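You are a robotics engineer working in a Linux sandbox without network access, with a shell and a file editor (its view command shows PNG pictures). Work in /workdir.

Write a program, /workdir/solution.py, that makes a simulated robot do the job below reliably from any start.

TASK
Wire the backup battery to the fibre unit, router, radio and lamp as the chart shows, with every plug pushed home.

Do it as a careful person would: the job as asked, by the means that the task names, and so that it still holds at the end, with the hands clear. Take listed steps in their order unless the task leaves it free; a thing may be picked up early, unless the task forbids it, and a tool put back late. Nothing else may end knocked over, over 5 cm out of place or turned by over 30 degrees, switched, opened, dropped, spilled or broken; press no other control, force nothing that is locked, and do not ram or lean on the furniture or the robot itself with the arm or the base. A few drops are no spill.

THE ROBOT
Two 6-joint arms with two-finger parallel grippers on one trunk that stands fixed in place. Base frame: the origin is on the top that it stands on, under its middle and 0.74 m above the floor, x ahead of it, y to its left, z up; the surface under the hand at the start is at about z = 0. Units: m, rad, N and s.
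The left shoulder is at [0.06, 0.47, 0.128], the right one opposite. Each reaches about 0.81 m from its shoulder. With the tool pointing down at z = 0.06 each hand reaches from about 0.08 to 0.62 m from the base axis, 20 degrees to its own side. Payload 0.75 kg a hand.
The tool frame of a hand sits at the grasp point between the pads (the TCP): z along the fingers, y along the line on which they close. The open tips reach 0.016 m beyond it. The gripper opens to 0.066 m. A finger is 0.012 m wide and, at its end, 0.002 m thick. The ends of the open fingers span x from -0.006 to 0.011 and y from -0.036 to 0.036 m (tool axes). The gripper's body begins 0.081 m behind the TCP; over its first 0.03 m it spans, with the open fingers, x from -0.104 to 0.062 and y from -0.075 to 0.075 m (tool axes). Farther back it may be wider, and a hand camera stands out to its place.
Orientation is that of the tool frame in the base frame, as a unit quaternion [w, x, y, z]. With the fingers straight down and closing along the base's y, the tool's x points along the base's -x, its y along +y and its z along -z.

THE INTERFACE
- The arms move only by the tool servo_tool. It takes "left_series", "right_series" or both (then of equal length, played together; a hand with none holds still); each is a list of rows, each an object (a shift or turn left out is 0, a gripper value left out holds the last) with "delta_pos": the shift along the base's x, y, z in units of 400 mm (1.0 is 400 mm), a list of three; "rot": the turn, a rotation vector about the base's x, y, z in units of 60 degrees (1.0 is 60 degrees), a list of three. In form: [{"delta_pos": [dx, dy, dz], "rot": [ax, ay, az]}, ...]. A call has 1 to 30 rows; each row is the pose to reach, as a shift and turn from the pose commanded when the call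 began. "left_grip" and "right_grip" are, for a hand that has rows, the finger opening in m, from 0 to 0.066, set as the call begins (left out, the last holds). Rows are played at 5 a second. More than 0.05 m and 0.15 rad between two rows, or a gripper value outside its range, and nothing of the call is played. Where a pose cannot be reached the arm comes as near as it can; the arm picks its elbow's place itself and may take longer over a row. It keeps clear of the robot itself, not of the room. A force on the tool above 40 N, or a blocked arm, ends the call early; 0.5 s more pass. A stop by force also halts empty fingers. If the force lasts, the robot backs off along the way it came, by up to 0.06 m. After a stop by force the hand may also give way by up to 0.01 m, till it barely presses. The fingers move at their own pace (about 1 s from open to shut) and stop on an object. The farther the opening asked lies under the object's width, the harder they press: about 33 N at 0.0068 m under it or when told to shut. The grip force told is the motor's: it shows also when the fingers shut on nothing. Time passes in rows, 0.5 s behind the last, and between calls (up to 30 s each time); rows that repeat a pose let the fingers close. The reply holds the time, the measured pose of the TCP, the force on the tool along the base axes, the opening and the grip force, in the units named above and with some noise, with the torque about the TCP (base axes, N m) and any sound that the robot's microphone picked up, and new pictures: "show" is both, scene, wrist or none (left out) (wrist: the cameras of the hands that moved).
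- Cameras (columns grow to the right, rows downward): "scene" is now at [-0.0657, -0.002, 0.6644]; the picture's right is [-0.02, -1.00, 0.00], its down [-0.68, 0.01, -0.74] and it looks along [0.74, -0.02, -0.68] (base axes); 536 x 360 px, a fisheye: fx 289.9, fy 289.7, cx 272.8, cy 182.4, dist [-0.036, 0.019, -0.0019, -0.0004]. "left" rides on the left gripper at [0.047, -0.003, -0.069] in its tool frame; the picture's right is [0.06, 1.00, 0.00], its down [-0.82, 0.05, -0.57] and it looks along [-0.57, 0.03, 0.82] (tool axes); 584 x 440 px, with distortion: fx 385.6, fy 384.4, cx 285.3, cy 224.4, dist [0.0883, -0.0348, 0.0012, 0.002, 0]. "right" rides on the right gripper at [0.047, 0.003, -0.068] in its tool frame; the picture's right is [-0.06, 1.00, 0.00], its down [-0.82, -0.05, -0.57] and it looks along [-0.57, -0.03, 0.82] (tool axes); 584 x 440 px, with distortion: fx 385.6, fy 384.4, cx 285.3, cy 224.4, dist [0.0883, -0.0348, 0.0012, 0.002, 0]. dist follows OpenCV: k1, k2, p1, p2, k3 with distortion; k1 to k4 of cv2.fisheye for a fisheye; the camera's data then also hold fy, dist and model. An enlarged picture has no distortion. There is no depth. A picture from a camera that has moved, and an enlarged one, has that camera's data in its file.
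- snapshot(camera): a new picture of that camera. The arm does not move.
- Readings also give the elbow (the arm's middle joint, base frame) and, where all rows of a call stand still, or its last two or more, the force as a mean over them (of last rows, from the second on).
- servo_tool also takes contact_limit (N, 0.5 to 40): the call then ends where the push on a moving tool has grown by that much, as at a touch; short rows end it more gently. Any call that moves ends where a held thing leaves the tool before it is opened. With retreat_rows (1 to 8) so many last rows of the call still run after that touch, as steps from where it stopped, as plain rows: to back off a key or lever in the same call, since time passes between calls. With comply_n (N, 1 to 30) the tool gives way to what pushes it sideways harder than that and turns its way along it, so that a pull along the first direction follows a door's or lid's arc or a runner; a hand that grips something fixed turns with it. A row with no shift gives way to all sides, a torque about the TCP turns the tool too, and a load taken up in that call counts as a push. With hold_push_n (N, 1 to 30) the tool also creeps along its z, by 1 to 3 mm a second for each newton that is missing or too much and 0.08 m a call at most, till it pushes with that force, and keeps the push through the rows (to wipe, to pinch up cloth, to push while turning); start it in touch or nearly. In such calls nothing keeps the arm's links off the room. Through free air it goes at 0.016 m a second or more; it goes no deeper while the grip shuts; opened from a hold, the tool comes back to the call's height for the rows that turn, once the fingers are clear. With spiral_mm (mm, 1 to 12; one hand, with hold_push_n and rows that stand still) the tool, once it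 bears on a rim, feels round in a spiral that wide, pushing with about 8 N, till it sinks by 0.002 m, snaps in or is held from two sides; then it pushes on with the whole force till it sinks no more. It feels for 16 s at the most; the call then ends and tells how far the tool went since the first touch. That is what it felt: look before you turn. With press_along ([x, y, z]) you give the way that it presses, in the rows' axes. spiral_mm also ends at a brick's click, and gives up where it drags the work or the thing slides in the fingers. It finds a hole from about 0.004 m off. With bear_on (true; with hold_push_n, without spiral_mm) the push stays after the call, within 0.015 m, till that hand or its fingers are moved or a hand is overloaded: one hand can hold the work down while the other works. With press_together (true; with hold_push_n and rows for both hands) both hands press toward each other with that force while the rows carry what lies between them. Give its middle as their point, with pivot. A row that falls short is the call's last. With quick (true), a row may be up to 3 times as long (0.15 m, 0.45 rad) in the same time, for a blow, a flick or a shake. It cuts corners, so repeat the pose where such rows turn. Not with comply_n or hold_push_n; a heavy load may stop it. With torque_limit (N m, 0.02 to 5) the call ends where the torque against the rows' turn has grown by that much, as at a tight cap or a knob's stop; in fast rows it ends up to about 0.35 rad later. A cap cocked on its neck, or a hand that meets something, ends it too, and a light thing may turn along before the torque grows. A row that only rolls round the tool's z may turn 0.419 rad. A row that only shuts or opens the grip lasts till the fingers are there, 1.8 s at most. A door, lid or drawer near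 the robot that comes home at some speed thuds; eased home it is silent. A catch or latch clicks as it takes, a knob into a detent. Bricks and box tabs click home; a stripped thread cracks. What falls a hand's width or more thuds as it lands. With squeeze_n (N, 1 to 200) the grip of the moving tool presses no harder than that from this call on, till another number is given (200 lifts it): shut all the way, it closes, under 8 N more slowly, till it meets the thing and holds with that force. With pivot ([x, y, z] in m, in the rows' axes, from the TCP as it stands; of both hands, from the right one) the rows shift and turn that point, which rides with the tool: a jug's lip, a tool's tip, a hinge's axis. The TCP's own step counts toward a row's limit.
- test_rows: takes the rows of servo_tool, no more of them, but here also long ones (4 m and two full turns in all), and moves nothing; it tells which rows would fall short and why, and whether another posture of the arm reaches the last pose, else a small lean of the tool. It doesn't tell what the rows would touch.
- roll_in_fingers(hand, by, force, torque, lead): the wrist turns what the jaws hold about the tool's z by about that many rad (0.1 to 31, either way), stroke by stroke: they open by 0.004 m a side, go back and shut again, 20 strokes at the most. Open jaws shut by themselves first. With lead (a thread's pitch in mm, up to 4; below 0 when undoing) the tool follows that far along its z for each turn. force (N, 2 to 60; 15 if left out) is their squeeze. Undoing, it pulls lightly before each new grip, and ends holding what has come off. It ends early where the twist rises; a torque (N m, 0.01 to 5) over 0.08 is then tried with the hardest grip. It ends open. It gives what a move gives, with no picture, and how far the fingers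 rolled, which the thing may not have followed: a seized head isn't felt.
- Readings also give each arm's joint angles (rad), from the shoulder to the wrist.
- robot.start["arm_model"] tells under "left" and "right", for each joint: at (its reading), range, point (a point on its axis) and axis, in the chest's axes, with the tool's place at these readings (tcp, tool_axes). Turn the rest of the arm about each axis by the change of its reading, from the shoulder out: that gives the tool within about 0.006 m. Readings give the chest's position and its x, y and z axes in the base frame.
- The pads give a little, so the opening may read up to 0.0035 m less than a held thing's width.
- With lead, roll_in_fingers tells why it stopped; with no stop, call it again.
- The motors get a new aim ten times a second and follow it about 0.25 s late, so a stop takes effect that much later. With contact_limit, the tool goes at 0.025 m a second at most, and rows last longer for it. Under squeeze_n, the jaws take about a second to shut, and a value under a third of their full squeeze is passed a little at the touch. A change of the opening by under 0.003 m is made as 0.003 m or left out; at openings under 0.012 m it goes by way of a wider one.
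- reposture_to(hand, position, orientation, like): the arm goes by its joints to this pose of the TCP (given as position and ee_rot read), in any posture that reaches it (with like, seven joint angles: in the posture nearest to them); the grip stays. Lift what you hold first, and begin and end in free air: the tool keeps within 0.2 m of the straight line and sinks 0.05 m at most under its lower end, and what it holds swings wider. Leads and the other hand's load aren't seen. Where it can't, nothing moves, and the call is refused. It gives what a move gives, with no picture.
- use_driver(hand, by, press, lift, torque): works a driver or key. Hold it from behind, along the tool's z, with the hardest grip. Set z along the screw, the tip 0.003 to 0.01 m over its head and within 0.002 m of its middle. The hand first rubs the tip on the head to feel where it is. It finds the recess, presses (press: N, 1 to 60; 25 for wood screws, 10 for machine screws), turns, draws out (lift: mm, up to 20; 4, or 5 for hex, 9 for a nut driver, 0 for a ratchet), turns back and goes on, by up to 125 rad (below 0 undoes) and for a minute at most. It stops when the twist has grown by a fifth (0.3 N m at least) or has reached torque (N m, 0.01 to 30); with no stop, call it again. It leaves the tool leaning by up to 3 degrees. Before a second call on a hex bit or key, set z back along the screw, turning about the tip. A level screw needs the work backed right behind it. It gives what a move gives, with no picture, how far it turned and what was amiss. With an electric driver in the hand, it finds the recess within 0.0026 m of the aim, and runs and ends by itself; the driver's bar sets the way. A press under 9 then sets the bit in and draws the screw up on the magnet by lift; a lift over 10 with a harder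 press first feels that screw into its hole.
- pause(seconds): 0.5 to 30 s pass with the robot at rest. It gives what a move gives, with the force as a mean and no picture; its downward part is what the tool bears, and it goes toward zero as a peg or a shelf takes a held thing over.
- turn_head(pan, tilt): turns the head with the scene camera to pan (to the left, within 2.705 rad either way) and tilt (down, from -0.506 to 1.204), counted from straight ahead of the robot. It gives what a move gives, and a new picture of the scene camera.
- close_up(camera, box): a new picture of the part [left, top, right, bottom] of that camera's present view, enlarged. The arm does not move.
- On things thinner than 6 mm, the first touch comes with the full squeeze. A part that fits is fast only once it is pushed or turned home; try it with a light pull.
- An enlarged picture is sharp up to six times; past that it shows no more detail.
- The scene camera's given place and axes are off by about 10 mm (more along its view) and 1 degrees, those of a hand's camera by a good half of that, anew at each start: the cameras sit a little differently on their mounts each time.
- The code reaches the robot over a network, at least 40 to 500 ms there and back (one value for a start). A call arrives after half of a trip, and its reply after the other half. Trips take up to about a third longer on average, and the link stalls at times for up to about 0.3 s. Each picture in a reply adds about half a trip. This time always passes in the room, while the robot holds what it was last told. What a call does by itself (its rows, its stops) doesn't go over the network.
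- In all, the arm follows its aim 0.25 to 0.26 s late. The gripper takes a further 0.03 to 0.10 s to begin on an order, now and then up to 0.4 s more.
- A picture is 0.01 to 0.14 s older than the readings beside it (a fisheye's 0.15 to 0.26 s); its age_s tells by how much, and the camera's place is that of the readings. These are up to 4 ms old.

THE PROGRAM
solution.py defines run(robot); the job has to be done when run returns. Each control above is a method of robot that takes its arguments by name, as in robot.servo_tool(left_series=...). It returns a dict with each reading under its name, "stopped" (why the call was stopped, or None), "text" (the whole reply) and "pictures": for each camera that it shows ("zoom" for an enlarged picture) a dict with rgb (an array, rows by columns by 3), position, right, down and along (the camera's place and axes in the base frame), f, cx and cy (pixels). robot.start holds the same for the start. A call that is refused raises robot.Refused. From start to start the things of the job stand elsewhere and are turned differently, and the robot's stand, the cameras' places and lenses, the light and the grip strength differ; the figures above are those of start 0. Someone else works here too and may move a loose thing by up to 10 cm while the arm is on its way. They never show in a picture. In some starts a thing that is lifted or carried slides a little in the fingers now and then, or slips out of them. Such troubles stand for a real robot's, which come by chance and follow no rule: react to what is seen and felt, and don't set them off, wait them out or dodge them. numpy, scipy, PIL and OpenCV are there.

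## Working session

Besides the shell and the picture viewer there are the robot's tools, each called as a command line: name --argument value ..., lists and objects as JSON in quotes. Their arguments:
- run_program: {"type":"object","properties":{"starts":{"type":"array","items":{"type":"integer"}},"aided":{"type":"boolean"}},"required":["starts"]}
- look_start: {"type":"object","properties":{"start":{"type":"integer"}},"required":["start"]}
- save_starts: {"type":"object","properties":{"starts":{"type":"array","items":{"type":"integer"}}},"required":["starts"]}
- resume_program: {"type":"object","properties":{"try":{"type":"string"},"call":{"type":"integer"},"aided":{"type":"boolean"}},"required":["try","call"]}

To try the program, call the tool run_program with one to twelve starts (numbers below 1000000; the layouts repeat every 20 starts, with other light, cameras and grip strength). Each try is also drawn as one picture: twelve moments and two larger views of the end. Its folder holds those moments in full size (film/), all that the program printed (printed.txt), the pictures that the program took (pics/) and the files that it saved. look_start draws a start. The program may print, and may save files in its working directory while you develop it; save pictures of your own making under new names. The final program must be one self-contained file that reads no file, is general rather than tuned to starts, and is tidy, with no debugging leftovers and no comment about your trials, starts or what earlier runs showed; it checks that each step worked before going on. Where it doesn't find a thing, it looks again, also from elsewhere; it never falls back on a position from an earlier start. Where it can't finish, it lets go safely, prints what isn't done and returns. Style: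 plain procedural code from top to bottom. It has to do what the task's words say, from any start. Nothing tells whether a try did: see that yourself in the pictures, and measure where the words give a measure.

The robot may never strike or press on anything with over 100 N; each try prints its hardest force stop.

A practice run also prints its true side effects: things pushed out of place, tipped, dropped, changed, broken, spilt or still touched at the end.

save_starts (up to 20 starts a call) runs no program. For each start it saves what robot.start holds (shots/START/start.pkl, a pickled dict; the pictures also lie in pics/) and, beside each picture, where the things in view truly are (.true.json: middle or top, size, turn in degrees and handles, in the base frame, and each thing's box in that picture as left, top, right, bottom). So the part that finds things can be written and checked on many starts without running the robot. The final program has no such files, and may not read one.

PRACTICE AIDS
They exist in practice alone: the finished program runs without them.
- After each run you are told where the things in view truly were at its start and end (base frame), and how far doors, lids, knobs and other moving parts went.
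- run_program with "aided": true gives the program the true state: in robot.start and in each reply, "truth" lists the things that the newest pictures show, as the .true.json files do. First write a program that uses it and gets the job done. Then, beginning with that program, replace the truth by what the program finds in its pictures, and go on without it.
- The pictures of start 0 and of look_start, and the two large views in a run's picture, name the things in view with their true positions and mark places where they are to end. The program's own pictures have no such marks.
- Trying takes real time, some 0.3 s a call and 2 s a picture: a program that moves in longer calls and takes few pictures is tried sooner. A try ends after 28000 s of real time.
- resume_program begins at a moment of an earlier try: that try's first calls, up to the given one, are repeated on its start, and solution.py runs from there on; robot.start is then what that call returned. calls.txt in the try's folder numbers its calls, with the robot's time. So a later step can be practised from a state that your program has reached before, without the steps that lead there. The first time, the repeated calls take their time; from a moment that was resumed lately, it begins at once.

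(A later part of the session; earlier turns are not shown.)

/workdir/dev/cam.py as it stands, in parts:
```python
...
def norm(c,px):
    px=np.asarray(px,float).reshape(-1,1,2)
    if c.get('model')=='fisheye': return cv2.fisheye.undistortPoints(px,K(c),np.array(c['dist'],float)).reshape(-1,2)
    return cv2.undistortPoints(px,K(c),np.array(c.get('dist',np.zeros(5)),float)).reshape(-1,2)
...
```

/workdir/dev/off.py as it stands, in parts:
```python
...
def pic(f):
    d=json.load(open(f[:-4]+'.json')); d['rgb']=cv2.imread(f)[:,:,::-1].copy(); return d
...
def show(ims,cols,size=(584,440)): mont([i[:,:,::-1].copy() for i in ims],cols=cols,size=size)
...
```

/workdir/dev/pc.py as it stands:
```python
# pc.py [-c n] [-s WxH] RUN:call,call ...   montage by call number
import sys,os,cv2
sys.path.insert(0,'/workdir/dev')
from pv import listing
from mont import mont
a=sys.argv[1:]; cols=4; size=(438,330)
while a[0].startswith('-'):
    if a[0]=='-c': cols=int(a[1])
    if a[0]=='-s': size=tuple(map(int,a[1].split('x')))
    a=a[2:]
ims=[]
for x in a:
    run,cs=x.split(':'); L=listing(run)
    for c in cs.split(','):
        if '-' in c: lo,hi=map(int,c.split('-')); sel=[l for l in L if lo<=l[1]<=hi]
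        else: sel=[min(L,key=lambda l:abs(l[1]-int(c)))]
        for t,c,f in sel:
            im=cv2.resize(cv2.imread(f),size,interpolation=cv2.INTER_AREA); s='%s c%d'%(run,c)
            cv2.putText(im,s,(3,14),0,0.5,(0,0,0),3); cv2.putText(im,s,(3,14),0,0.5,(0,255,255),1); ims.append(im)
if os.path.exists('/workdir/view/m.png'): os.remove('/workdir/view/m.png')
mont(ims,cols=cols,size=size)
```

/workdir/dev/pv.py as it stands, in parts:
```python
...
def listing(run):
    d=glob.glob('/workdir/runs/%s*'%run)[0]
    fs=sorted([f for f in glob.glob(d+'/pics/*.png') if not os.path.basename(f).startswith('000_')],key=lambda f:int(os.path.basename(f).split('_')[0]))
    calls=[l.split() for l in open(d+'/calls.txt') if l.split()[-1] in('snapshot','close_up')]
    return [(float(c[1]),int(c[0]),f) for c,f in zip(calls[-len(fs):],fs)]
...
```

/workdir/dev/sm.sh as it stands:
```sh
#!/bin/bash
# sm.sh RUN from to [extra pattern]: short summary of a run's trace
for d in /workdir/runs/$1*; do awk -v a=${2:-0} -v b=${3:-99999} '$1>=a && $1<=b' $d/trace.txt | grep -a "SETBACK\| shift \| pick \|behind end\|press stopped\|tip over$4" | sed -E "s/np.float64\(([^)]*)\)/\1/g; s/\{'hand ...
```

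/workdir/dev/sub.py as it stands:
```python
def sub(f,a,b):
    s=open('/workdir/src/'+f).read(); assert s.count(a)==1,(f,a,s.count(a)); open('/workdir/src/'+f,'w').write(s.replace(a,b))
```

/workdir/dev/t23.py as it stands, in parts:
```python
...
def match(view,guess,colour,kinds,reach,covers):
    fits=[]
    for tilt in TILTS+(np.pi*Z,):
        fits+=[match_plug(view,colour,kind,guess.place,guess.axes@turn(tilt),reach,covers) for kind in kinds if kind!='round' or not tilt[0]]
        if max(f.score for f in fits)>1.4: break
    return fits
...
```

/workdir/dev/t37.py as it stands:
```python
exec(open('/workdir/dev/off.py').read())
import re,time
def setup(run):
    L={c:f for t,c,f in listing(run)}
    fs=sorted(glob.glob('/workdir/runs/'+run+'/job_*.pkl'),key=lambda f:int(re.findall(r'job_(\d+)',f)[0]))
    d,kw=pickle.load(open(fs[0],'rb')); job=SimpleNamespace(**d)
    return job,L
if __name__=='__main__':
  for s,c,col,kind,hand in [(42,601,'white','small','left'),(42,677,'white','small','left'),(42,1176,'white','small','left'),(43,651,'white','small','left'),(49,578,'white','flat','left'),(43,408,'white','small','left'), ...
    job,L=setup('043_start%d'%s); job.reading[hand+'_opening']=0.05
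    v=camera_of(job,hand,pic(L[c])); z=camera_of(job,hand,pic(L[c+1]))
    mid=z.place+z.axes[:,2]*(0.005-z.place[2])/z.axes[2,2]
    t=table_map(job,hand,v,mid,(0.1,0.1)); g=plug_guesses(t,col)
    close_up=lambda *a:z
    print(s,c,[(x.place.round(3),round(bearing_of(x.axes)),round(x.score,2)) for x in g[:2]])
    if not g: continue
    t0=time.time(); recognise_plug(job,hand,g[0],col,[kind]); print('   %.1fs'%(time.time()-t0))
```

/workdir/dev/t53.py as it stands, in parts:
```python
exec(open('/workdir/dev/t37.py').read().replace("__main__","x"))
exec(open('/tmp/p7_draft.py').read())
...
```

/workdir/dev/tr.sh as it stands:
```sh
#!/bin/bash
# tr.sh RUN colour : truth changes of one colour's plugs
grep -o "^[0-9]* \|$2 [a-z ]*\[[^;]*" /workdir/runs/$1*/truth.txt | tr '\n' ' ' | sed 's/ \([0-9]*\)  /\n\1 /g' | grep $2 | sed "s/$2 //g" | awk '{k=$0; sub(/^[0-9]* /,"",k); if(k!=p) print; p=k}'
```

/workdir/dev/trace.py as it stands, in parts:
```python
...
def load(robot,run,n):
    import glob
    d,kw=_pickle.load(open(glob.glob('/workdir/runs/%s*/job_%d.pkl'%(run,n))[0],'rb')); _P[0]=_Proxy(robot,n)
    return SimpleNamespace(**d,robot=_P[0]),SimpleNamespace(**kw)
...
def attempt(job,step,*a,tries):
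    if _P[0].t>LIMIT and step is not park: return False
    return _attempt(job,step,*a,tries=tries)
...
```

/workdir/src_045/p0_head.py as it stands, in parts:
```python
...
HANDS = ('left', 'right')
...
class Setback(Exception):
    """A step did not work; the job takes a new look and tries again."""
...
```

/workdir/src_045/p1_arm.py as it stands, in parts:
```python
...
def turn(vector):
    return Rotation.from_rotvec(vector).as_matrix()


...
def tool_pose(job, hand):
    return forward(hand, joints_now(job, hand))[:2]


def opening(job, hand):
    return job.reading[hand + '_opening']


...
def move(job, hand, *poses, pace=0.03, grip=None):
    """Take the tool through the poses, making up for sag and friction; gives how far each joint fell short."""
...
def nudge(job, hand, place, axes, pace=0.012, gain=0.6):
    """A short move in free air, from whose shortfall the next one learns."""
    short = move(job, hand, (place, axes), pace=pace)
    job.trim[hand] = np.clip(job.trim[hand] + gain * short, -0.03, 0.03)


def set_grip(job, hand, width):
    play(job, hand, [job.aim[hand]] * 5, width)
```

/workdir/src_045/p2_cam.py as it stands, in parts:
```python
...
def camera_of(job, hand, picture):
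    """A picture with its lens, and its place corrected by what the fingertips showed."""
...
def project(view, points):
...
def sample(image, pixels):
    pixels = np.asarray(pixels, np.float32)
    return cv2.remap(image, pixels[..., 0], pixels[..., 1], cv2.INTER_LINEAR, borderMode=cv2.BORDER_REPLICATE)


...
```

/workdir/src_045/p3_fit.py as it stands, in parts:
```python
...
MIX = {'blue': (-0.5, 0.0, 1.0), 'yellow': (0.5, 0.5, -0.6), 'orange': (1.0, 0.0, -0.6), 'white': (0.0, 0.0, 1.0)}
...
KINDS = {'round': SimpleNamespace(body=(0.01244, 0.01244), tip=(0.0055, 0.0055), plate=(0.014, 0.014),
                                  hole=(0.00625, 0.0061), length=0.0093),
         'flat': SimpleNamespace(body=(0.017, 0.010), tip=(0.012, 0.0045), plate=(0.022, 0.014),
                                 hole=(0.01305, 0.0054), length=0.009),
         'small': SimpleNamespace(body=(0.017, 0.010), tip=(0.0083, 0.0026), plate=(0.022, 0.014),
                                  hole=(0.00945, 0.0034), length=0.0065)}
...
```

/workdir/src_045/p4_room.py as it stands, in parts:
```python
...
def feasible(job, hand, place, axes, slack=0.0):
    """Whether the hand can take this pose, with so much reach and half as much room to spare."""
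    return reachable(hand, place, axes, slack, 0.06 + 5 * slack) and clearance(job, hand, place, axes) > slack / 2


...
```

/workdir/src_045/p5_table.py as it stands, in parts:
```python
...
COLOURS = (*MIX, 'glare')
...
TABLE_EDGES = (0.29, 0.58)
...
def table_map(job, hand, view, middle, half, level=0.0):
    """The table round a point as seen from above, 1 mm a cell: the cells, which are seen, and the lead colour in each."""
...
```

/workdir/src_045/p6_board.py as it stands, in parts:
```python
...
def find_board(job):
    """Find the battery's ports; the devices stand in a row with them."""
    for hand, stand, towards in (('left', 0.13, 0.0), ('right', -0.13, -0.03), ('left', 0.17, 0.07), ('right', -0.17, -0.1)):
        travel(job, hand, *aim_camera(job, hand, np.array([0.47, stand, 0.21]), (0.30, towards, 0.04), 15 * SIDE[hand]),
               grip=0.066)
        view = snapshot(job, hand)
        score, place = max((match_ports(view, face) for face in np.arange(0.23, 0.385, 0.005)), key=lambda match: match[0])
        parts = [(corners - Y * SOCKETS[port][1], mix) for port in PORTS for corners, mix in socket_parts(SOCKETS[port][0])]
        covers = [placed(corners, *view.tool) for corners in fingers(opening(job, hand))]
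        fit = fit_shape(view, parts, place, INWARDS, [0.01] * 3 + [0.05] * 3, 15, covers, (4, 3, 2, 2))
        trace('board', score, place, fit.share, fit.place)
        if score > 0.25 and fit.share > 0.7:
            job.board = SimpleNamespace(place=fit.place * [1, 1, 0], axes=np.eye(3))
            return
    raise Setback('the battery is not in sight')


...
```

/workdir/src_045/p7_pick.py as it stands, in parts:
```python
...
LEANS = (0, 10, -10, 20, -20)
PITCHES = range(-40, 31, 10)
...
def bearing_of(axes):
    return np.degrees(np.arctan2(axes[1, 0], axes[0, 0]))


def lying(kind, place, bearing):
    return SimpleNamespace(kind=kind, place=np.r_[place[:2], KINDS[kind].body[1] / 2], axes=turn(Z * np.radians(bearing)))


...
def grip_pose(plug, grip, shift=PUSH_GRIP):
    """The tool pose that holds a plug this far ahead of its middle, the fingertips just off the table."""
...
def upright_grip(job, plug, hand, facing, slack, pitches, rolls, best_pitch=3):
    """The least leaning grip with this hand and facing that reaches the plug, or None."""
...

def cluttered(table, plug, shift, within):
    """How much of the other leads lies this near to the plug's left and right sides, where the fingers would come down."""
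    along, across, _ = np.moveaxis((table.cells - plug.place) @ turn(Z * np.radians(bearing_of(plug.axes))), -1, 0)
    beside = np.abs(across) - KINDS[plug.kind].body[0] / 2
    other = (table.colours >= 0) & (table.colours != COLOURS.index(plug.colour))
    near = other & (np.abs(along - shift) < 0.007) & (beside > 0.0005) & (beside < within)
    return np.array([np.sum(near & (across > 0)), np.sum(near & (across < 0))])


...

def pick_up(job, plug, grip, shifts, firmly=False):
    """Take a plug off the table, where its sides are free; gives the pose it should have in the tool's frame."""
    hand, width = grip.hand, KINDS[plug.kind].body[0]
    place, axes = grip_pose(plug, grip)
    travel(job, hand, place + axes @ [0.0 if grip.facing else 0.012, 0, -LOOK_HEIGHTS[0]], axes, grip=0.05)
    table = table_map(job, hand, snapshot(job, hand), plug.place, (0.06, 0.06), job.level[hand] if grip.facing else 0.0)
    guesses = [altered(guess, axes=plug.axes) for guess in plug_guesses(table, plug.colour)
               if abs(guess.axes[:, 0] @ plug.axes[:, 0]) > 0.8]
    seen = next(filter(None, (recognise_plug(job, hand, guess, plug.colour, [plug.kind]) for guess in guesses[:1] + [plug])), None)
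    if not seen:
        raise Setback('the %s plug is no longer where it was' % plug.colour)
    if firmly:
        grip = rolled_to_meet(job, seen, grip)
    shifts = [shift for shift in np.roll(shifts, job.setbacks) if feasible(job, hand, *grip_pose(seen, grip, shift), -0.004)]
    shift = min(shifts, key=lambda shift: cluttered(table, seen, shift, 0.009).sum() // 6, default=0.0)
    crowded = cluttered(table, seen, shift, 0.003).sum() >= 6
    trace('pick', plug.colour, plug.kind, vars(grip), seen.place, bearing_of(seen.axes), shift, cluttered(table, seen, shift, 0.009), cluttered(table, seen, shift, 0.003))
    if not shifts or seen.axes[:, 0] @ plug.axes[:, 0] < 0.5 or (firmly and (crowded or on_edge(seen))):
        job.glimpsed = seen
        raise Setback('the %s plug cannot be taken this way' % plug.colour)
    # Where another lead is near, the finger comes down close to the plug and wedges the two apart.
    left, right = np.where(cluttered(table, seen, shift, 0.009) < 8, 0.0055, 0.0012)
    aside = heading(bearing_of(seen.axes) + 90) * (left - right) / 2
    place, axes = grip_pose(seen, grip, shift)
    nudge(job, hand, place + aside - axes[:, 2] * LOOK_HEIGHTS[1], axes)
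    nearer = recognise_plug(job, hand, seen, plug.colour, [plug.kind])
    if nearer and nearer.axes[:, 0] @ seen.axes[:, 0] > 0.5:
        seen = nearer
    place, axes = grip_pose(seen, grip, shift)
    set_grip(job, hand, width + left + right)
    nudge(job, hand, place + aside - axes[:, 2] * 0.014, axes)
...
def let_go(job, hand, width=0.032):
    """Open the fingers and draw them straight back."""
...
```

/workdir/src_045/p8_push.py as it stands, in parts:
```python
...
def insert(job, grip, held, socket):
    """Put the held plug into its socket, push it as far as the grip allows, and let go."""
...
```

```bash
cd /workdir && cat dev/off.py; cat dev/mont.py; grep -a " pick \|recognise" runs/045_start86/trace.txt | sed -n 1,12p | cut -c1-220
```

```text
import glob,json,pickle,sys,numpy as np,cv2
exec(''.join(open(f).read() for f in sorted(glob.glob('/workdir/src/p*.py'))))
np.set_printoptions(precision=3,suppress=True,linewidth=200)
sys.path.insert(0,'/workdir/dev')
from mont import mont
def pic(f):
    d=json.load(open(f[:-4]+'.json')); d['rgb']=cv2.imread(f)[:,:,::-1].copy(); return d
def offjob(s):
    class R: start=pickle.load(open(f'/workdir/shots/{s%20}/start.pkl','rb'))
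    return new_job(R)
def pics(run):
    hand=None
    for f in sorted(glob.glob(f'/workdir/runs/{run}/pics/*.png')):
        k=f.split('_')[-1][:-4]
        if k in('left','right'): hand=k
        if k!='scene' and '000_' not in f: yield f,hand,k
def show(ims,cols,size=(584,440)): mont([i[:,:,::-1].copy() for i in ims],cols=cols,size=size)
def draw(im,view,parts,place,axes,col=(0,255,0),covers=(),k=1):
    pts=outline(view,parts,place,axes,4.0,covers)[0]
    for u in project(view,pts): cv2.circle(im,tuple((np.round(((u+0.5)*k-0.5)*16)).astype(int)),12,col,-1,cv2.LINE_AA,4)
    return im
ERR={(0,'left'):(-1,-2.1,-6.5),(0,'right'):(4.7,2.8,-6.7),(1,'left'):(-6.9,-2.5,6),(2,'left'):(2.4,-1.8,-6.7),(2,'right'):(-0.6,0.6,-2.3),(3,'left'):(4,-2.9,-8.6),(3,'right'):(11.2,3,-14.2),(4,'left'):(5.1,-.9,-5.8),(5,'left'):(-9.8,3,6.1),(6,'left'):(-.8,7.2,-.4),(6,'right'):(-.8,.4,-.4),(7,'left'):(-7.4,2.3,5.6),(7,'right'):(-3.1,-6.9,-2.2),(8,'left'):(-2.2,1.1,-4.2),(9,'left'):(2.4,-.3,-7.1),(9,'right'):(-4.8,4.1,5.9)}
def caljob(s):
    job=offjob(s)
    for h in HANDS: job.mount[h].error=np.array(ERR.get((s,h),(0,0,0)))/1000
    job.board=SimpleNamespace(place=np.array([0.3,0,0]),axes=np.eye(3))
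    return job
PAL=np.array([[0,0,255],[255,255,0],[255,100,0],[255,255,255],[0,0,0]],np.uint8)
def trace(*a): print(*a)
def trace_state(*a,**k): pass
def trace_servo(*a,**k): pass
from pv import listing
def at(run,t): return pic(min(listing(run),key=lambda l:abs(l[0]-t))[2])

_camera_of=camera_of; _tool_pose=tool_pose
def camera_of(job,hand,picture):
    global tool_pose
    l,_,r=np.linalg.svd(np.c_[picture['right'], picture['down'], picture['along']]); ta=l@r@job.mount[hand].axes.T
    tool_pose=lambda j,h:(np.array(picture['position'])-ta@job.mount[hand].place,ta)
    v=_camera_of(job,hand,picture); tool_pose=_tool_pose
    return v
import cv2,numpy as np,sys
def mont(fs,out='/workdir/view/m.png',cols=3,size=(584,440),rot=None,label=True):
    ims=[]
    for f in fs:
        im=cv2.imread(f) if isinstance(f,str) else f
        if rot is not None: im=cv2.rotate(im,rot)
        s=min(size[0]/im.shape[1],size[1]/im.shape[0])
        im=cv2.resize(im,(int(im.shape[1]*s),int(im.shape[0]*s)),interpolation=cv2.INTER_AREA if s<1 else cv2.INTER_CUBIC)
        c=np.zeros((size[1],size[0],3),np.uint8); c[:im.shape[0],:im.shape[1]]=im
        if label and isinstance(f,str):
            p=f.split('/'); t=(p[-3].split('_')[-1]+' ' if len(p)>2 else '')+p[-1][:-4]
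            cv2.putText(c,t,(3,14),0,0.5,(0,0,0),3); cv2.putText(c,t,(3,14),0,0.5,(0,255,255),1)
        ims.append(c)
    while len(ims)%cols: ims.append(np.zeros_like(ims[0]))
    cv2.imwrite(out,np.vstack([np.hstack(ims[i:i+cols]) for i in range(0,len(ims),cols)]))
if __name__=='__main__':
    a=sys.argv[1:]; cols=3; size=(584,440); out='/workdir/view/m.png'
    while a[0].startswith('-'):
        if a[0]=='-c': cols=int(a[1])
        if a[0]=='-s': size=tuple(map(int,a[1].split('x')))
        if a[0]=='-o': out=a[1]
        a=a[2:]
    mont(a,out,cols,size)
43 87 recognise white small 1.643 0.993 lead 0.4177 [0.5372 0.3276 0.010] bearing 93.28 tilt [-0.6802 0.9961] 0.006 0
49 97 recognise white small 1.552 0.8807 lead 1.552 [0.5369 0.3316 0.007] bearing 93.75 tilt [1.201 -1.175] 0.006 0
49 97 pick white small {'hand': 'left', 'facing': 0, 'pitch': 0, 'roll': 0} [0.5369 0.3316 0.007] 93.75 0.000 [0 0] [0 0]
51 99 recognise white small 1.546 0.889 lead 1.546 [0.5361 0.3314 0.006] bearing 93.69 tilt [0.4798 -1.029] 0.006 0
69 140 recognise white flat 1.445 0.958 lead 0.3177 [0.5413 0.081 0.012] bearing -106.7 tilt [4.825 26.53] 0.006 0
72 146 recognise white flat 1.607 0.9532 lead 1.607 [0.5419 0.086 0.006] bearing -105 tilt [0.4913 0.4413] 0.006 0
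72 146 pick white flat {'hand': 'left', 'facing': 180, 'pitch': 18, 'roll': -8, 'lean': 0, 'cost': np.float64(35.12746631115342)} [0.5419 0.086 0.006] -105 -0.005 [0 0] [0 0]
74 149 recognise white flat 1.502 0.854 lead 1.502 [0.5411 0.086 0.006] bearing -105.2 tilt [0.7493 0.6261] 0.006 0
159 255 recognise white small 1.632 0.9901 lead 0.3816 [0.4191 0.4483 0.008] bearing 121.8 tilt [-1.693 -2.541] 0.006 0
165 265 recognise white small 1.544 0.8859 lead 1.544 [0.4183 0.452 0.007] bearing 122 tilt [1.506 -1.294] 0.006 0
165 265 pick white small {'hand': 'left', 'facing': 0, 'pitch': 0, 'roll': 0} [0.4183 0.452 0.007] 122 0.000 [0 0] [0 0]
167 268 recognise white small 1.552 0.888 lead 1.552 [0.4177 0.4509 0.007] bearing 121.7 tilt [0.4694 -1.25] 0.006 0
```

```bash
cd /workdir && cat > /tmp/e1.py <<'EOF'
import sys; sys.path.insert(0,'/workdir/dev')
from sub import sub
sub('p7_pick.py','''def cluttered(table, plug, shift, within):
    """How much of the other leads lies this near to the plug's left and right sides, where the fingers would come down."""
    along, across, _ = np.moveaxis((table.cells - plug.place) @ turn(Z * np.radians(bearing_of(plug.axes))), -1, 0)
''','''def seen_from(table, plug):
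    """How far each cell of the map lies ahead of a plug's middle, and to its left."""
    return np.moveaxis((table.cells - plug.place) @ turn(Z * np.radians(bearing_of(plug.axes))), -1, 0)[:2]


def stretch_of(table, lead, place, radius):
    """The stretch of a lead that lies round a place, as if it were a round plug."""
    cells = table.cells[lead & (np.linalg.norm(table.cells[..., :2] - place[:2], axis=-1) < radius)]
    way = np.linalg.svd(cells - cells.mean(0), full_matrices=False)[2][0]
    return lying('round', cells.mean(0), np.degrees(np.arctan2(way[1], way[0])))


def lead_against(job, table, plug):
    """Where to take a loose lead that lies on or beside a plug, and which way to move it off; or None."""
    along, across = seen_from(table, plug)
    near = (np.abs(along) < 0.012) & (np.abs(across) < KINDS[plug.kind].body[0] / 2 + 0.006)
    taken = [plug.colour] + [socket.colour for socket in job.sockets.values() if socket.filled]
    for colour in [colour for colour in MIX if colour not in taken]:
        own = (table.colours == COLOURS.index(colour)).astype(np.uint8)
        pieces = cv2.connectedComponents(cv2.dilate(own, np.ones((7, 7))))[1] * own
        counts = np.bincount(pieces[near & (own > 0)], minlength=1)
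        lead = pieces == counts.argmax()
        cord = lead & (cv2.morphologyEx(own, cv2.MORPH_OPEN, np.ones((8, 8))) == 0)
        room = cv2.distanceTransform(((table.colours < 0) | cord).astype(np.uint8), cv2.DIST_L2, 3) / 1000
        worth = np.where(cord & (np.hypot(along, across) > 0.036), np.minimum(room, 0.016) - 0.3 * np.hypot(along, across), -1)
        if counts.max() > 25 and worth.max() > -0.012:
            beside = stretch_of(table, lead, plug.place, 0.025)
            away = beside.axes[:, 1] * np.sign((beside.place - plug.place + 0.006 * plug.axes[:, 0]) @ beside.axes[:, 1])
            return stretch_of(table, cord, table.cells.reshape(-1, 3)[worth.argmax()], 0.012), away
    return None


def cluttered(table, plug, shift, within):
    """How much of the other leads lies this near to the plug's left and right sides, where the fingers would come down."""
    along, across = seen_from(table, plug)
''')
EOF
python3 /tmp/e1.py && cat > dev/t54.py <<'EOF'
exec(open('/workdir/dev/t37.py').read().replace("__main__","x"))
import re
trace=lambda *a:None
ims=[];n=0;hit=0
for run in sorted(glob.glob('/workdir/runs/04[45]_*')):
    run=run.split('/')[-1]
    fs=sorted((int(re.findall(r'job_(\d+)',f)[0]),f) for f in glob.glob('/workdir/runs/'+run+'/job_*.pkl'))
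    if not fs: continue
    L={c:f for t,c,f in listing(run)}
    for line in open('/workdir/runs/'+run+'/trace.txt',errors='ignore'):
        m=re.match(r"(\d+) \d+ pick (\w+) (\w+) \{'hand': '(\w+)', 'facing': (\d+).*\} \[([^\]]*)\] (\S+) \S+ \[(\d+) (\d+)\] \[(\d+) (\d+)\]",line)
        if not m: continue
        c=int(m[1]); col,kind,hand,facing=m[2],m[3],m[4],int(m[5])
        if c>750: continue
        job=SimpleNamespace(**pickle.load(open([f for k,f in fs if k<=c][-1],'rb'))[0]); job.reading[hand+'_opening']=0.05
        s=c
        while 'zoom' in L[s]: s-=1
        plug=lying(kind,np.array(m[6].split(),float),float(m[7])); plug.place[2]=float(m[6].split()[2]); plug.colour=col
        v=camera_of(job,hand,pic(L[s])); tp=tool_pose; t=table_map(job,hand,v,plug.place,(0.06,0.06),job.level[hand] if facing else 0.0)
        r=lead_against(job,t,plug); n+=1; crowded=int(m[10])+int(m[11])>=6
        if r or crowded:
            im=sample(v.rgb,project(v,t.cells)); im[~t.seen]//=2; im=cv2.resize(im,None,fx=2,fy=2)
            P=lambda p:tuple(np.round(((p[:2]-t.cells[0,0,:2])*2000)[::-1]).astype(int))
            cv2.line(im,P(plug.place),P(plug.place+0.014*plug.axes[:,0]),(255,0,255),1)
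            if r:
                hit+=1
                cv2.line(im,P(r[0].place-0.011*r[0].axes[:,1]),P(r[0].place+0.011*r[0].axes[:,1]),(0,255,0),2); cv2.arrowedLine(im,P(r[0].place),P(r[0].place+0.025*r[1]),(255,0,0),1)
            cv2.putText(im,'%s c%d f%d %s'%(run[-2:],c,facing,col[:2]),(2,12),0,0.45,(0,255,255),1)
            ims.append((bool(r),im))
print(n,hit,len(ims))
ims=[i for k,i in ims if k]+[i for k,i in ims if not k]
pickle.dump(ims,open('/tmp/ims.pkl','wb'))
show(ims[:48],8,(240,240))
EOF
python3 dev/t54.py
```

```text
368 40 56
```

View /workdir/view/m.png

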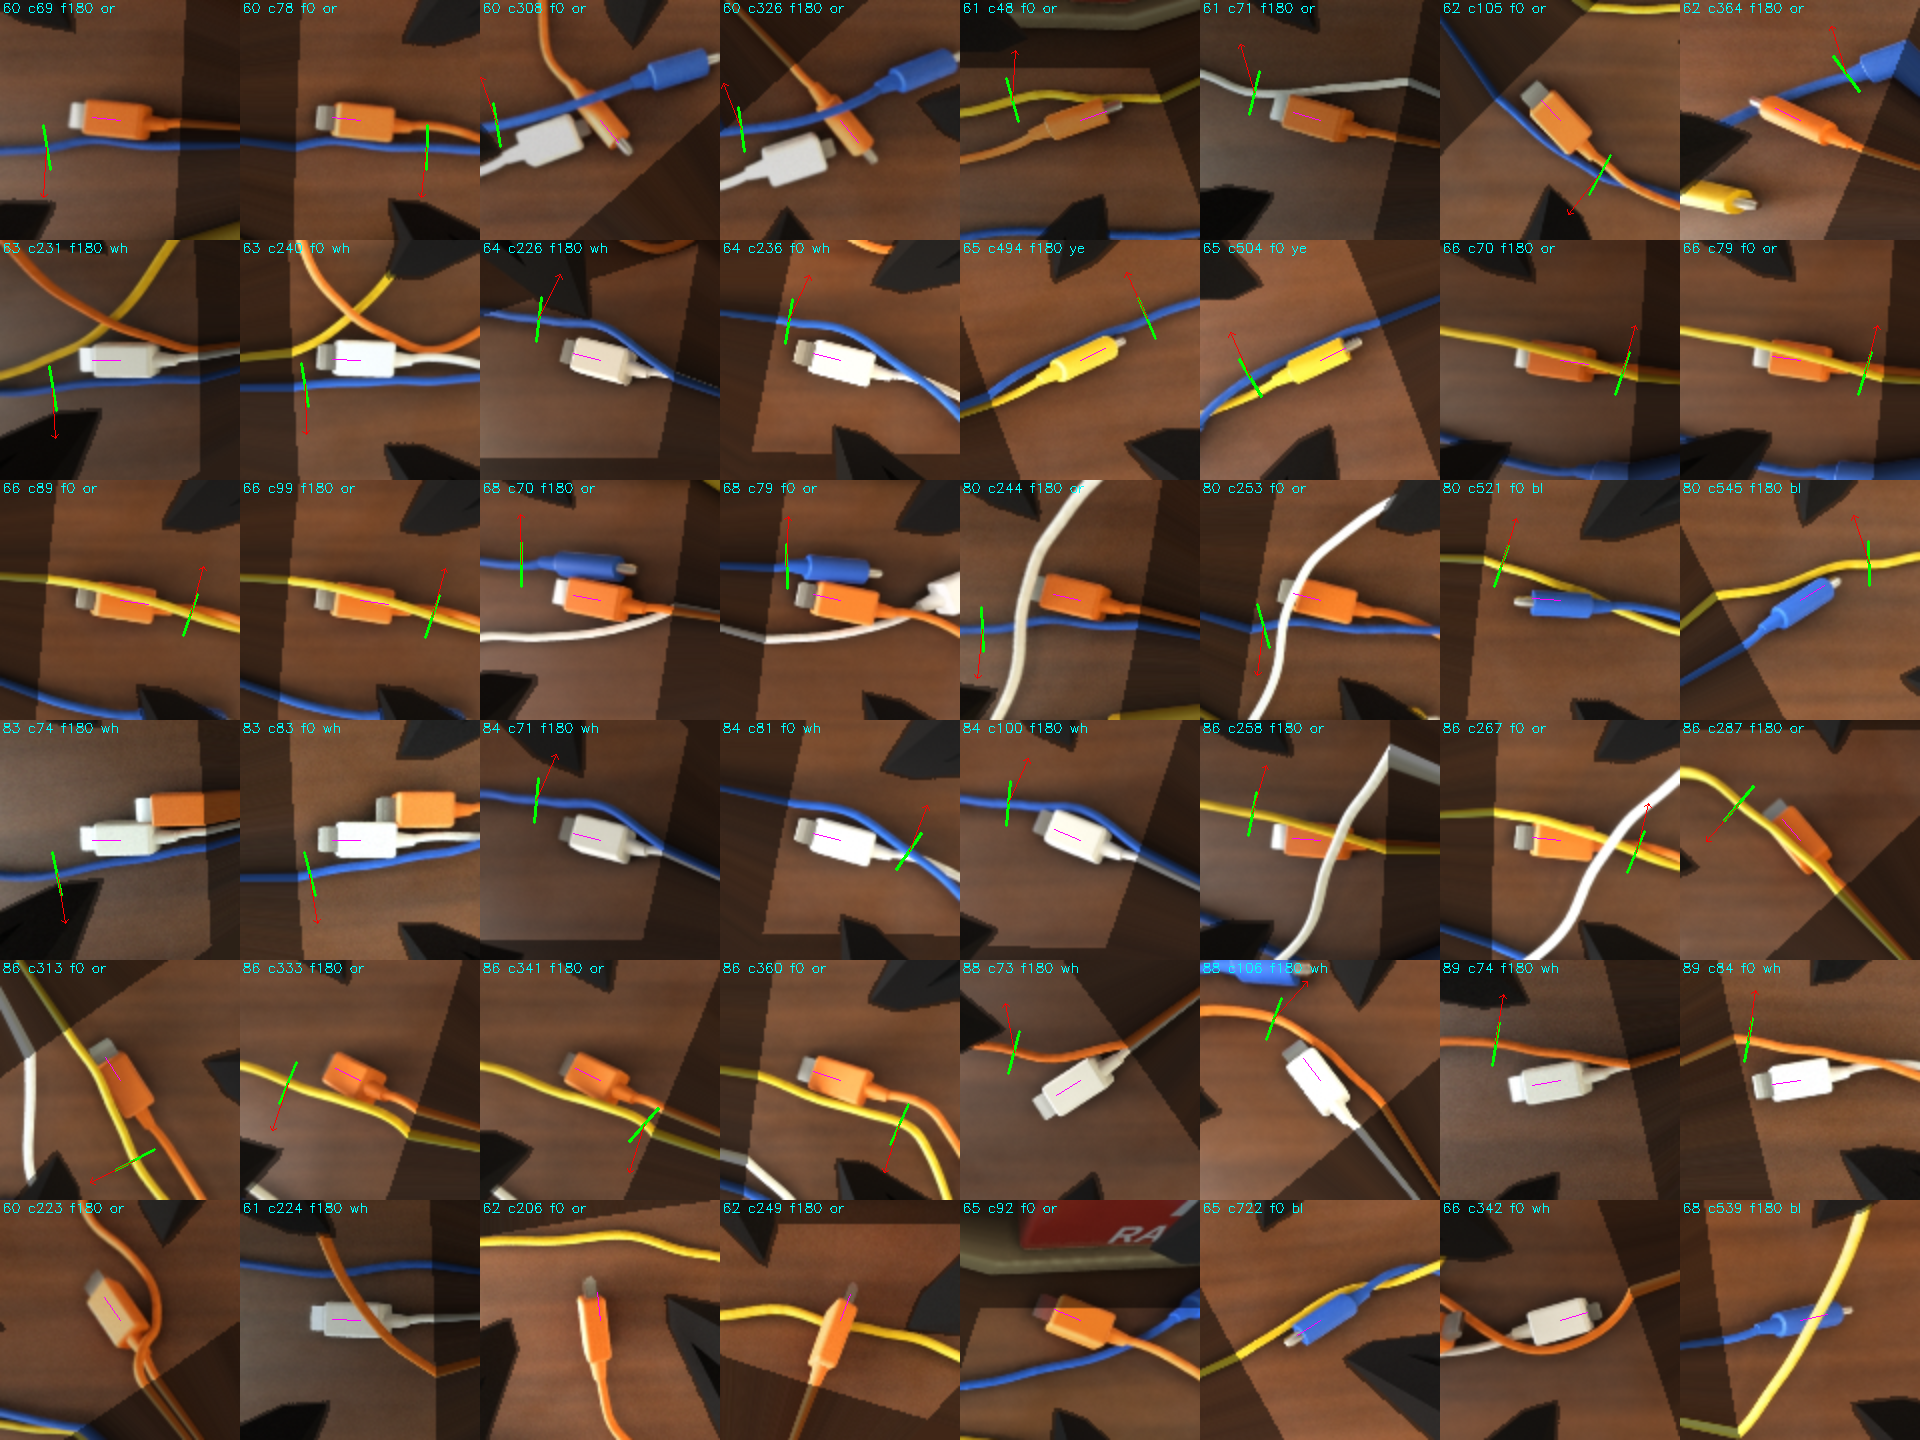

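```bash
cd /workdir && cat > /tmp/e2.py <<'EOF'
import sys; sys.path.insert(0,'/workdir/dev')
from sub import sub
sub('p7_pick.py','''        room = cv2.distanceTransform(((table.colours < 0) | cord).astype(np.uint8), cv2.DIST_L2, 3) / 1000
        worth = np.where(cord & (np.hypot(along, across) > 0.036), np.minimum(room, 0.016) - 0.3 * np.hypot(along, across), -1)
        if counts.max() > 25 and worth.max() > -0.012:
''','''        free = (table.colours < 0) | (cv2.dilate(cord.astype(np.uint8), np.ones((5, 5))) > 0)
        room = cv2.distanceTransform(cv2.medianBlur(free.astype(np.uint8), 3), cv2.DIST_L2, 3) / 1000
        worth = np.where(cord & (ring > 0.036), np.minimum(room, 0.016) - 0.3 * ring + 0.1 * along, -1)
        if counts.max() > 25 and worth.max() > -0.008:
''')
sub('p7_pick.py','''    near = (np.abs(along) < 0.012) & (np.abs(across) < KINDS[plug.kind].body[0] / 2 + 0.006)
''','''    ring, near = np.hypot(along, across), (np.abs(along) < 0.012) & (np.abs(across) < KINDS[plug.kind].body[0] / 2 + 0.006)
''')
EOF
python3 /tmp/e2.py && python3 dev/t54.py
```

```text
368 40 56
```

View /workdir/view/m.png

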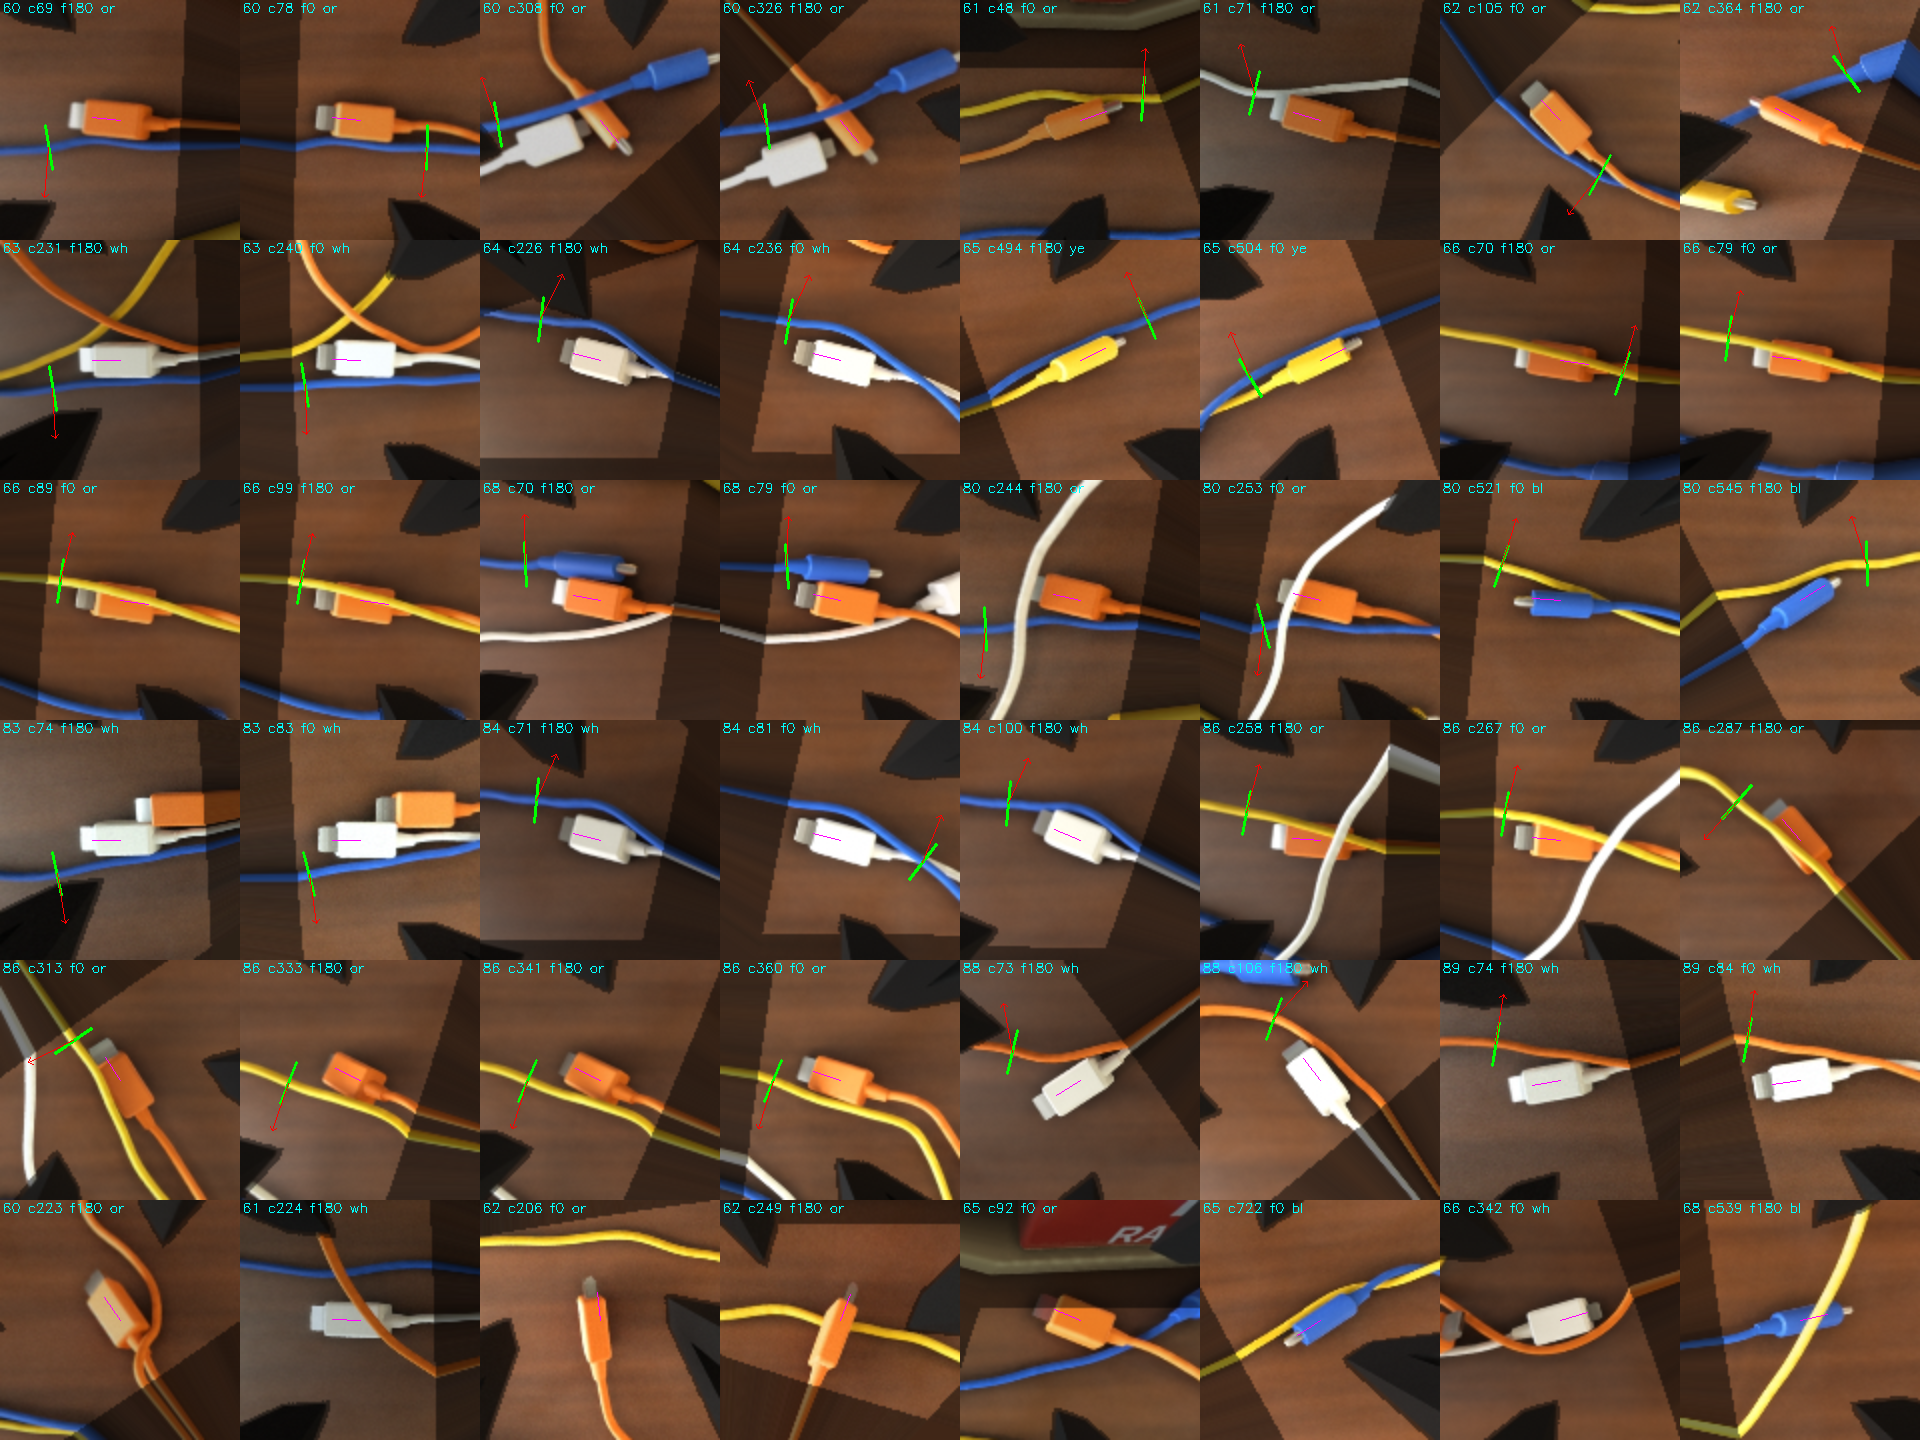

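```bash
cd /workdir && cat > /tmp/e3.py <<'EOF'
import sys; sys.path.insert(0,'/workdir/dev')
from sub import sub
sub('p7_pick.py','''        worth = np.where(cord & (ring > 0.036), np.minimum(room, 0.016) - 0.3 * ring + 0.1 * along, -1)
        if counts.max() > 25 and worth.max() > -0.008:
''','''        fit_to_take = cord & (ring > 0.033) & (room > 0.007) & ((along > 0) | (np.abs(across) > 0.014))
        worth = np.where(fit_to_take, np.minimum(room, 0.016) - 0.3 * ring + 0.1 * along, -1)
        if counts.max() > 25 and fit_to_take.any():
''')
sub('p7_pick.py','''def pick_up(job, plug, grip, shifts, firmly=False):
    """Take a plug off the table, where its sides are free; gives the pose it should have in the tool's frame."""
    hand, width = grip.hand, KINDS[plug.kind].body[0]
    place, axes = grip_pose(plug, grip)
''','''def move_lead_off(job, grip, table, plug):
    """Take a loose lead that lies against a plug and lay it a little way off; gives whether there was one to move."""
    hand, (stretch, away) = grip.hand, lead_against(job, table, plug)
    grip = stretch and upright_grip(job, stretch, hand, grip.facing, 0.0, PITCHES, LEANS)
    if not grip:
        return False
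    place, axes = grip_pose(stretch, grip, 0.0)
    place[2] += min(plug.place[2] - KINDS[plug.kind].body[1] / 2, 0.002) - 0.003
    ends = [end for end in place + np.outer((0.055, 0.04, 0.025), away)
            if feasible(job, hand, end, axes, -0.004) and (end - job.board.place) @ job.board.axes[:, 0] < TABLE_EDGES[0] - 0.025]
    trace('move lead', stretch.place, bearing_of(stretch.axes), away, vars(grip), len(ends))
    if not ends:
        return False
    move(job, hand, (place - axes[:, 2] * 0.035, axes), pace=0.015, grip=0.022)
    nudge(job, hand, place - axes[:, 2] * 0.016, axes)
    move(job, hand, (place, axes), pace=0.004)
    job.holding = 'loose'
    set_grip(job, hand, 0.0)
    trace(' lead held', opening(job, hand), (tool_pose(job, hand)[0] - place) * 1000)
    move(job, hand, (place + Z * 0.012, axes), (ends[0] + Z * 0.012, axes), (ends[0] + Z * 0.005, axes), pace=0.008)
    let_go(job, hand, 0.022)
    return True


def look_closely(job, plug, grip):
    """Hold the hand over a plug; gives the map round it, and the plug as seen from there."""
    hand, (place, axes) = grip.hand, grip_pose(plug, grip)
''')
sub('p7_pick.py','''        raise Setback('the %s plug is no longer where it was' % plug.colour)
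    if firmly:
''','''        raise Setback('the %s plug is no longer where it was' % plug.colour)
    return table, seen


def pick_up(job, plug, grip, shifts, firmly=False):
    """Take a plug off the table, where its sides are free; gives the pose it should have in the tool's frame."""
    hand, width = grip.hand, KINDS[plug.kind].body[0]
    for moved in range(3):
        table, seen = look_closely(job, plug, grip)
        if moved == 2 or not move_lead_off(job, grip, table, seen):
            break
    if firmly:
''')
sub('p7_pick.py','''    """Where to take a loose lead that lies on or beside a plug, and which way to move it off; or None."""''',
'''    """Where to take a loose lead that lies on or beside a plug, if there is one, and which way to move it off."""''')
sub('p7_pick.py','''            beside = stretch_of(table, lead, plug.place, 0.025)
''','''            beside = stretch_of(table, lead, plug, plug.place, 0.025)
''')
sub('p7_pick.py','''            return stretch_of(table, cord, table.cells.reshape(-1, 3)[worth.argmax()], 0.012), away
    return None
''','''            return stretch_of(table, cord, plug, table.cells.reshape(-1, 3)[worth.argmax()], 0.012), away
    return None, None
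''')
sub('p7_pick.py','''def stretch_of(table, lead, place, radius):
    """The stretch of a lead that lies round a place, as if it were a round plug."""
    cells = table.cells[lead & (np.linalg.norm(table.cells[..., :2] - place[:2], axis=-1) < radius)]
    way = np.linalg.svd(cells - cells.mean(0), full_matrices=False)[2][0]
''','''def stretch_of(table, lead, plug, place, radius):
    """The stretch of a lead that lies round a place, as if it were a round plug that points roughly like this one."""
    cells = table.cells[lead & (np.linalg.norm(table.cells[..., :2] - place[:2], axis=-1) < radius)]
    way = np.linalg.svd(cells - cells.mean(0), full_matrices=False)[2][0]
    way = way * np.copysign(1, way @ plug.axes[:, 0])
''')
sub('p6_board.py','''        if score > 0.25 and fit.share > 0.7:''','''        if score > 0.2 and fit.share > 0.84:''')
EOF
python3 /tmp/e3.py && grep -a -h " board " runs/04[2-5]_*/trace.txt | awk '{print $4,$8}' | sort -k2 -n | head -12
cat > dev/res.sh <<'EOF'
#!/bin/bash
# res.sh RUN CALL 'python statements'
cd /workdir; printf 'def run(robot):\n    job, kw = load(robot, "%s", %s)\n    S = job.sockets\n    %s\n    for hand in HANDS:\n        attempt(job, park, hand, tries=1)\n' "$1" "$2" "$3" > dev/res.py; bash dev/b.sh trace.py res.py
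EOF
bash dev/res.sh 045_start86 251 'attempt(job, connect, S["USB B"], tries=5)'; ls runs/045_start86/job_251.pkl
```

```text
0.4124 0.6721
0.4384 0.7015
0.4072 0.7052
0.2669 0.8842
0.2359 0.9643
0.2265 0.9729
0.4121 0.9734
0.3057 0.9743
0.4644 0.9749
0.2605 0.9774
0.6281 0.9787
0.3862 0.9799
runs/045_start86/job_251.pkl
```

resume_program --try "045_start86" --call 251 --aided true

```text
start 86: the program ran to its end; ended at 551 s after 101 calls; force stops 1, the hardest at 40 N; side effects: none; picture: runs/046_start86/film.png
truly, at the start (base frame, m): yellow lead middle [0.392, -0.022, 0.003]; yellow round plug middle [0.417, 0.222, 0.007], turned -1.0 degrees; yellow round plug middle [0.364, -0.267, 0.006], turned 174.0 degrees; blue lead middle [0.468, -0.048, 0.003]; blue round plug middle [0.494, 0.196, 0.006], turned -6.0 degrees; blue round plug middle [0.442, -0.293, 0.006], turned 174.0 degrees; white lead middle [0.55, 0.086, 0.003]; white flat plug middle [0.565, -0.159, 0.005], turned -176.0 degrees; white small flat plug middle [0.536, 0.33, 0.005], turned 4.0 degrees; orange lead middle [0.414, 0.138, 0.003]; orange flat plug middle [0.444, -0.105, 0.005], turned -173.0 degrees; orange round plug middle [0.384, 0.382, 0.006], turned 7.0 degrees
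truly, at the end (base frame, m): yellow lead middle [0.399, 0.05, 0.004]; yellow round plug middle [0.407, -0.162, 0.006], turned 34.0 degrees; blue lead middle [0.47, -0.049, 0.003]; blue round plug middle [0.442, -0.293, 0.006], turned 174.0 degrees; white lead middle [0.453, 0.144, 0.021]; white flat plug middle [0.33, 0.056, 0.042], turned 94.0 degrees; white small flat plug middle [0.331, 0.231, 0.042], turned 92.0 degrees; orange lead middle [0.443, 0.276, 0.011]; orange flat plug middle [0.33, 0.105, 0.043], turned 91.0 degrees; orange round plug middle [0.433, 0.51, 0.006], turned 29.0 degrees
Setback: the orange plug cannot be taken this way
```

```bash
cd /workdir && bash dev/sm.sh 046 0 9999 "\|move lead\|lead held\|== connect"; bash dev/tr.sh 046 yellow; ls runs/046_start86/pics | head -20 | tr '\n' ' '; python3 dev/pc.py -c 4 046*86:252-300
```

```text
251 == connect USB B 396.3
258 move lead [0.425 0.123 0.006] -100.4 [-0.963 0.269 -0.000] l f180 p0 r0 0
258 pick orange flat l f180 p18 r0 [0.439 0.161 0.006] -94.92 -0.005 [50 15] [13 7]
258 SETBACK the orange plug cannot be taken this way
261 == connect USB B 417.6
263 shift [0.439 0.161 0.006] -94.92 to [0.397 0.162 0.005] -145 l f0 p0 r0
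267 move lead [0.425 0.131 0.006] -100.1 [-0.966 0.257 -0.000] l f0 p0 r0 0
267 pick orange flat l f0 p0 r0 [0.438 0.158 0.008] -95.59 -0.005 [0 4] [0 4]
280 == connect USB B 459.3
287 move lead [0.374 0.132 0.006] -130.6 [0.723 -0.690 0.000] l f180 p0 r10 3
291  lead held 0.002 [1.997 -3.423 3.483]
298 pick orange flat l f180 p18 r0 [0.397 0.159 0.006] -145.5 -0.005 [0 0] [0 0]
338 press stopped 17 : the force on the tool passed its limit a
344 == connect USB B 538.8
252  round [0.455, 0.283, 0.006] y1 t90 h17 round [0.377, -0.203, 0.006] y174 t90 h18
253 round [0.455, 0.283, 0.006] y1 t90 h17 round [0.377, -0.203, 0.006] y174 t90 h18
272 round [0.455, 0.284, 0.006] y-1 t90 h17 round [0.377, -0.203, 0.006] y174 t90 h17
273 round [0.455, 0.284, 0.006] y0 t91 h17 round [0.377, -0.203, 0.006] y173 t90 h17
274 round [0.459, 0.278, 0.01] y-88 t72 h27 round [0.381, -0.198, 0.006] y171 t90 h13
275 round [0.552, 0.329, 0.008] y-151 t81 h23 round [0.397, -0.099, 0.006] y167 t90 h17
276 round [0.508, 0.266, 0.006] y-34 t90 h16 round [0.397, -0.151, 0.006] y-161 t90 h16
277 round [0.507, 0.268, 0.006] y-34 t90 h17 round [0.395, -0.154, 0.006] y-158 t90 h18
278 round [0.507, 0.268, 0.006] y-33 t90 h18 round [0.395, -0.154, 0.006] y-158 t90 h18
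291 round [0.507, 0.268, 0.006] y-33 t90 h18 round [0.394, -0.157, 0.006] y-153 t90 h18
292 round [0.509, 0.259, 0.006] y151 t91 h18 round [0.403, -0.163, 0.006] y33 t90 h18
293 round [0.51, 0.259, 0.007] y147 t94 h20 round [0.404, -0.163, 0.006] y34 t90 h17
304 round [0.51, 0.259, 0.007] y146 t95 h20 round [0.404, -0.163, 0.006] y34 t90 h17
305 round [0.51, 0.259, 0.006] y150 t90 h17 round [0.405, -0.163, 0.006] y34 t90 h17
307 round [0.513, 0.258, 0.006] y150 t90 h13 round [0.407, -0.162, 0.006] y34 t90 h15
352 round [0.513, 0.258, 0.006] y150 t90 h13 round [0.407, -0.162, 0.006] y34 t90 h15 
295_left.json 295_left.png 296_zoom.json 296_zoom.png 298_left.json 298_left.png 299_zoom.json 299_zoom.png 305_left.json 305_left.png 308_left.json 308_left.png 309_zoom.json 309_zoom.png 311_zoom.json 311_zoom.png 327_left.json 327_left.png 328_zoom.json 328_zoom.png 
```

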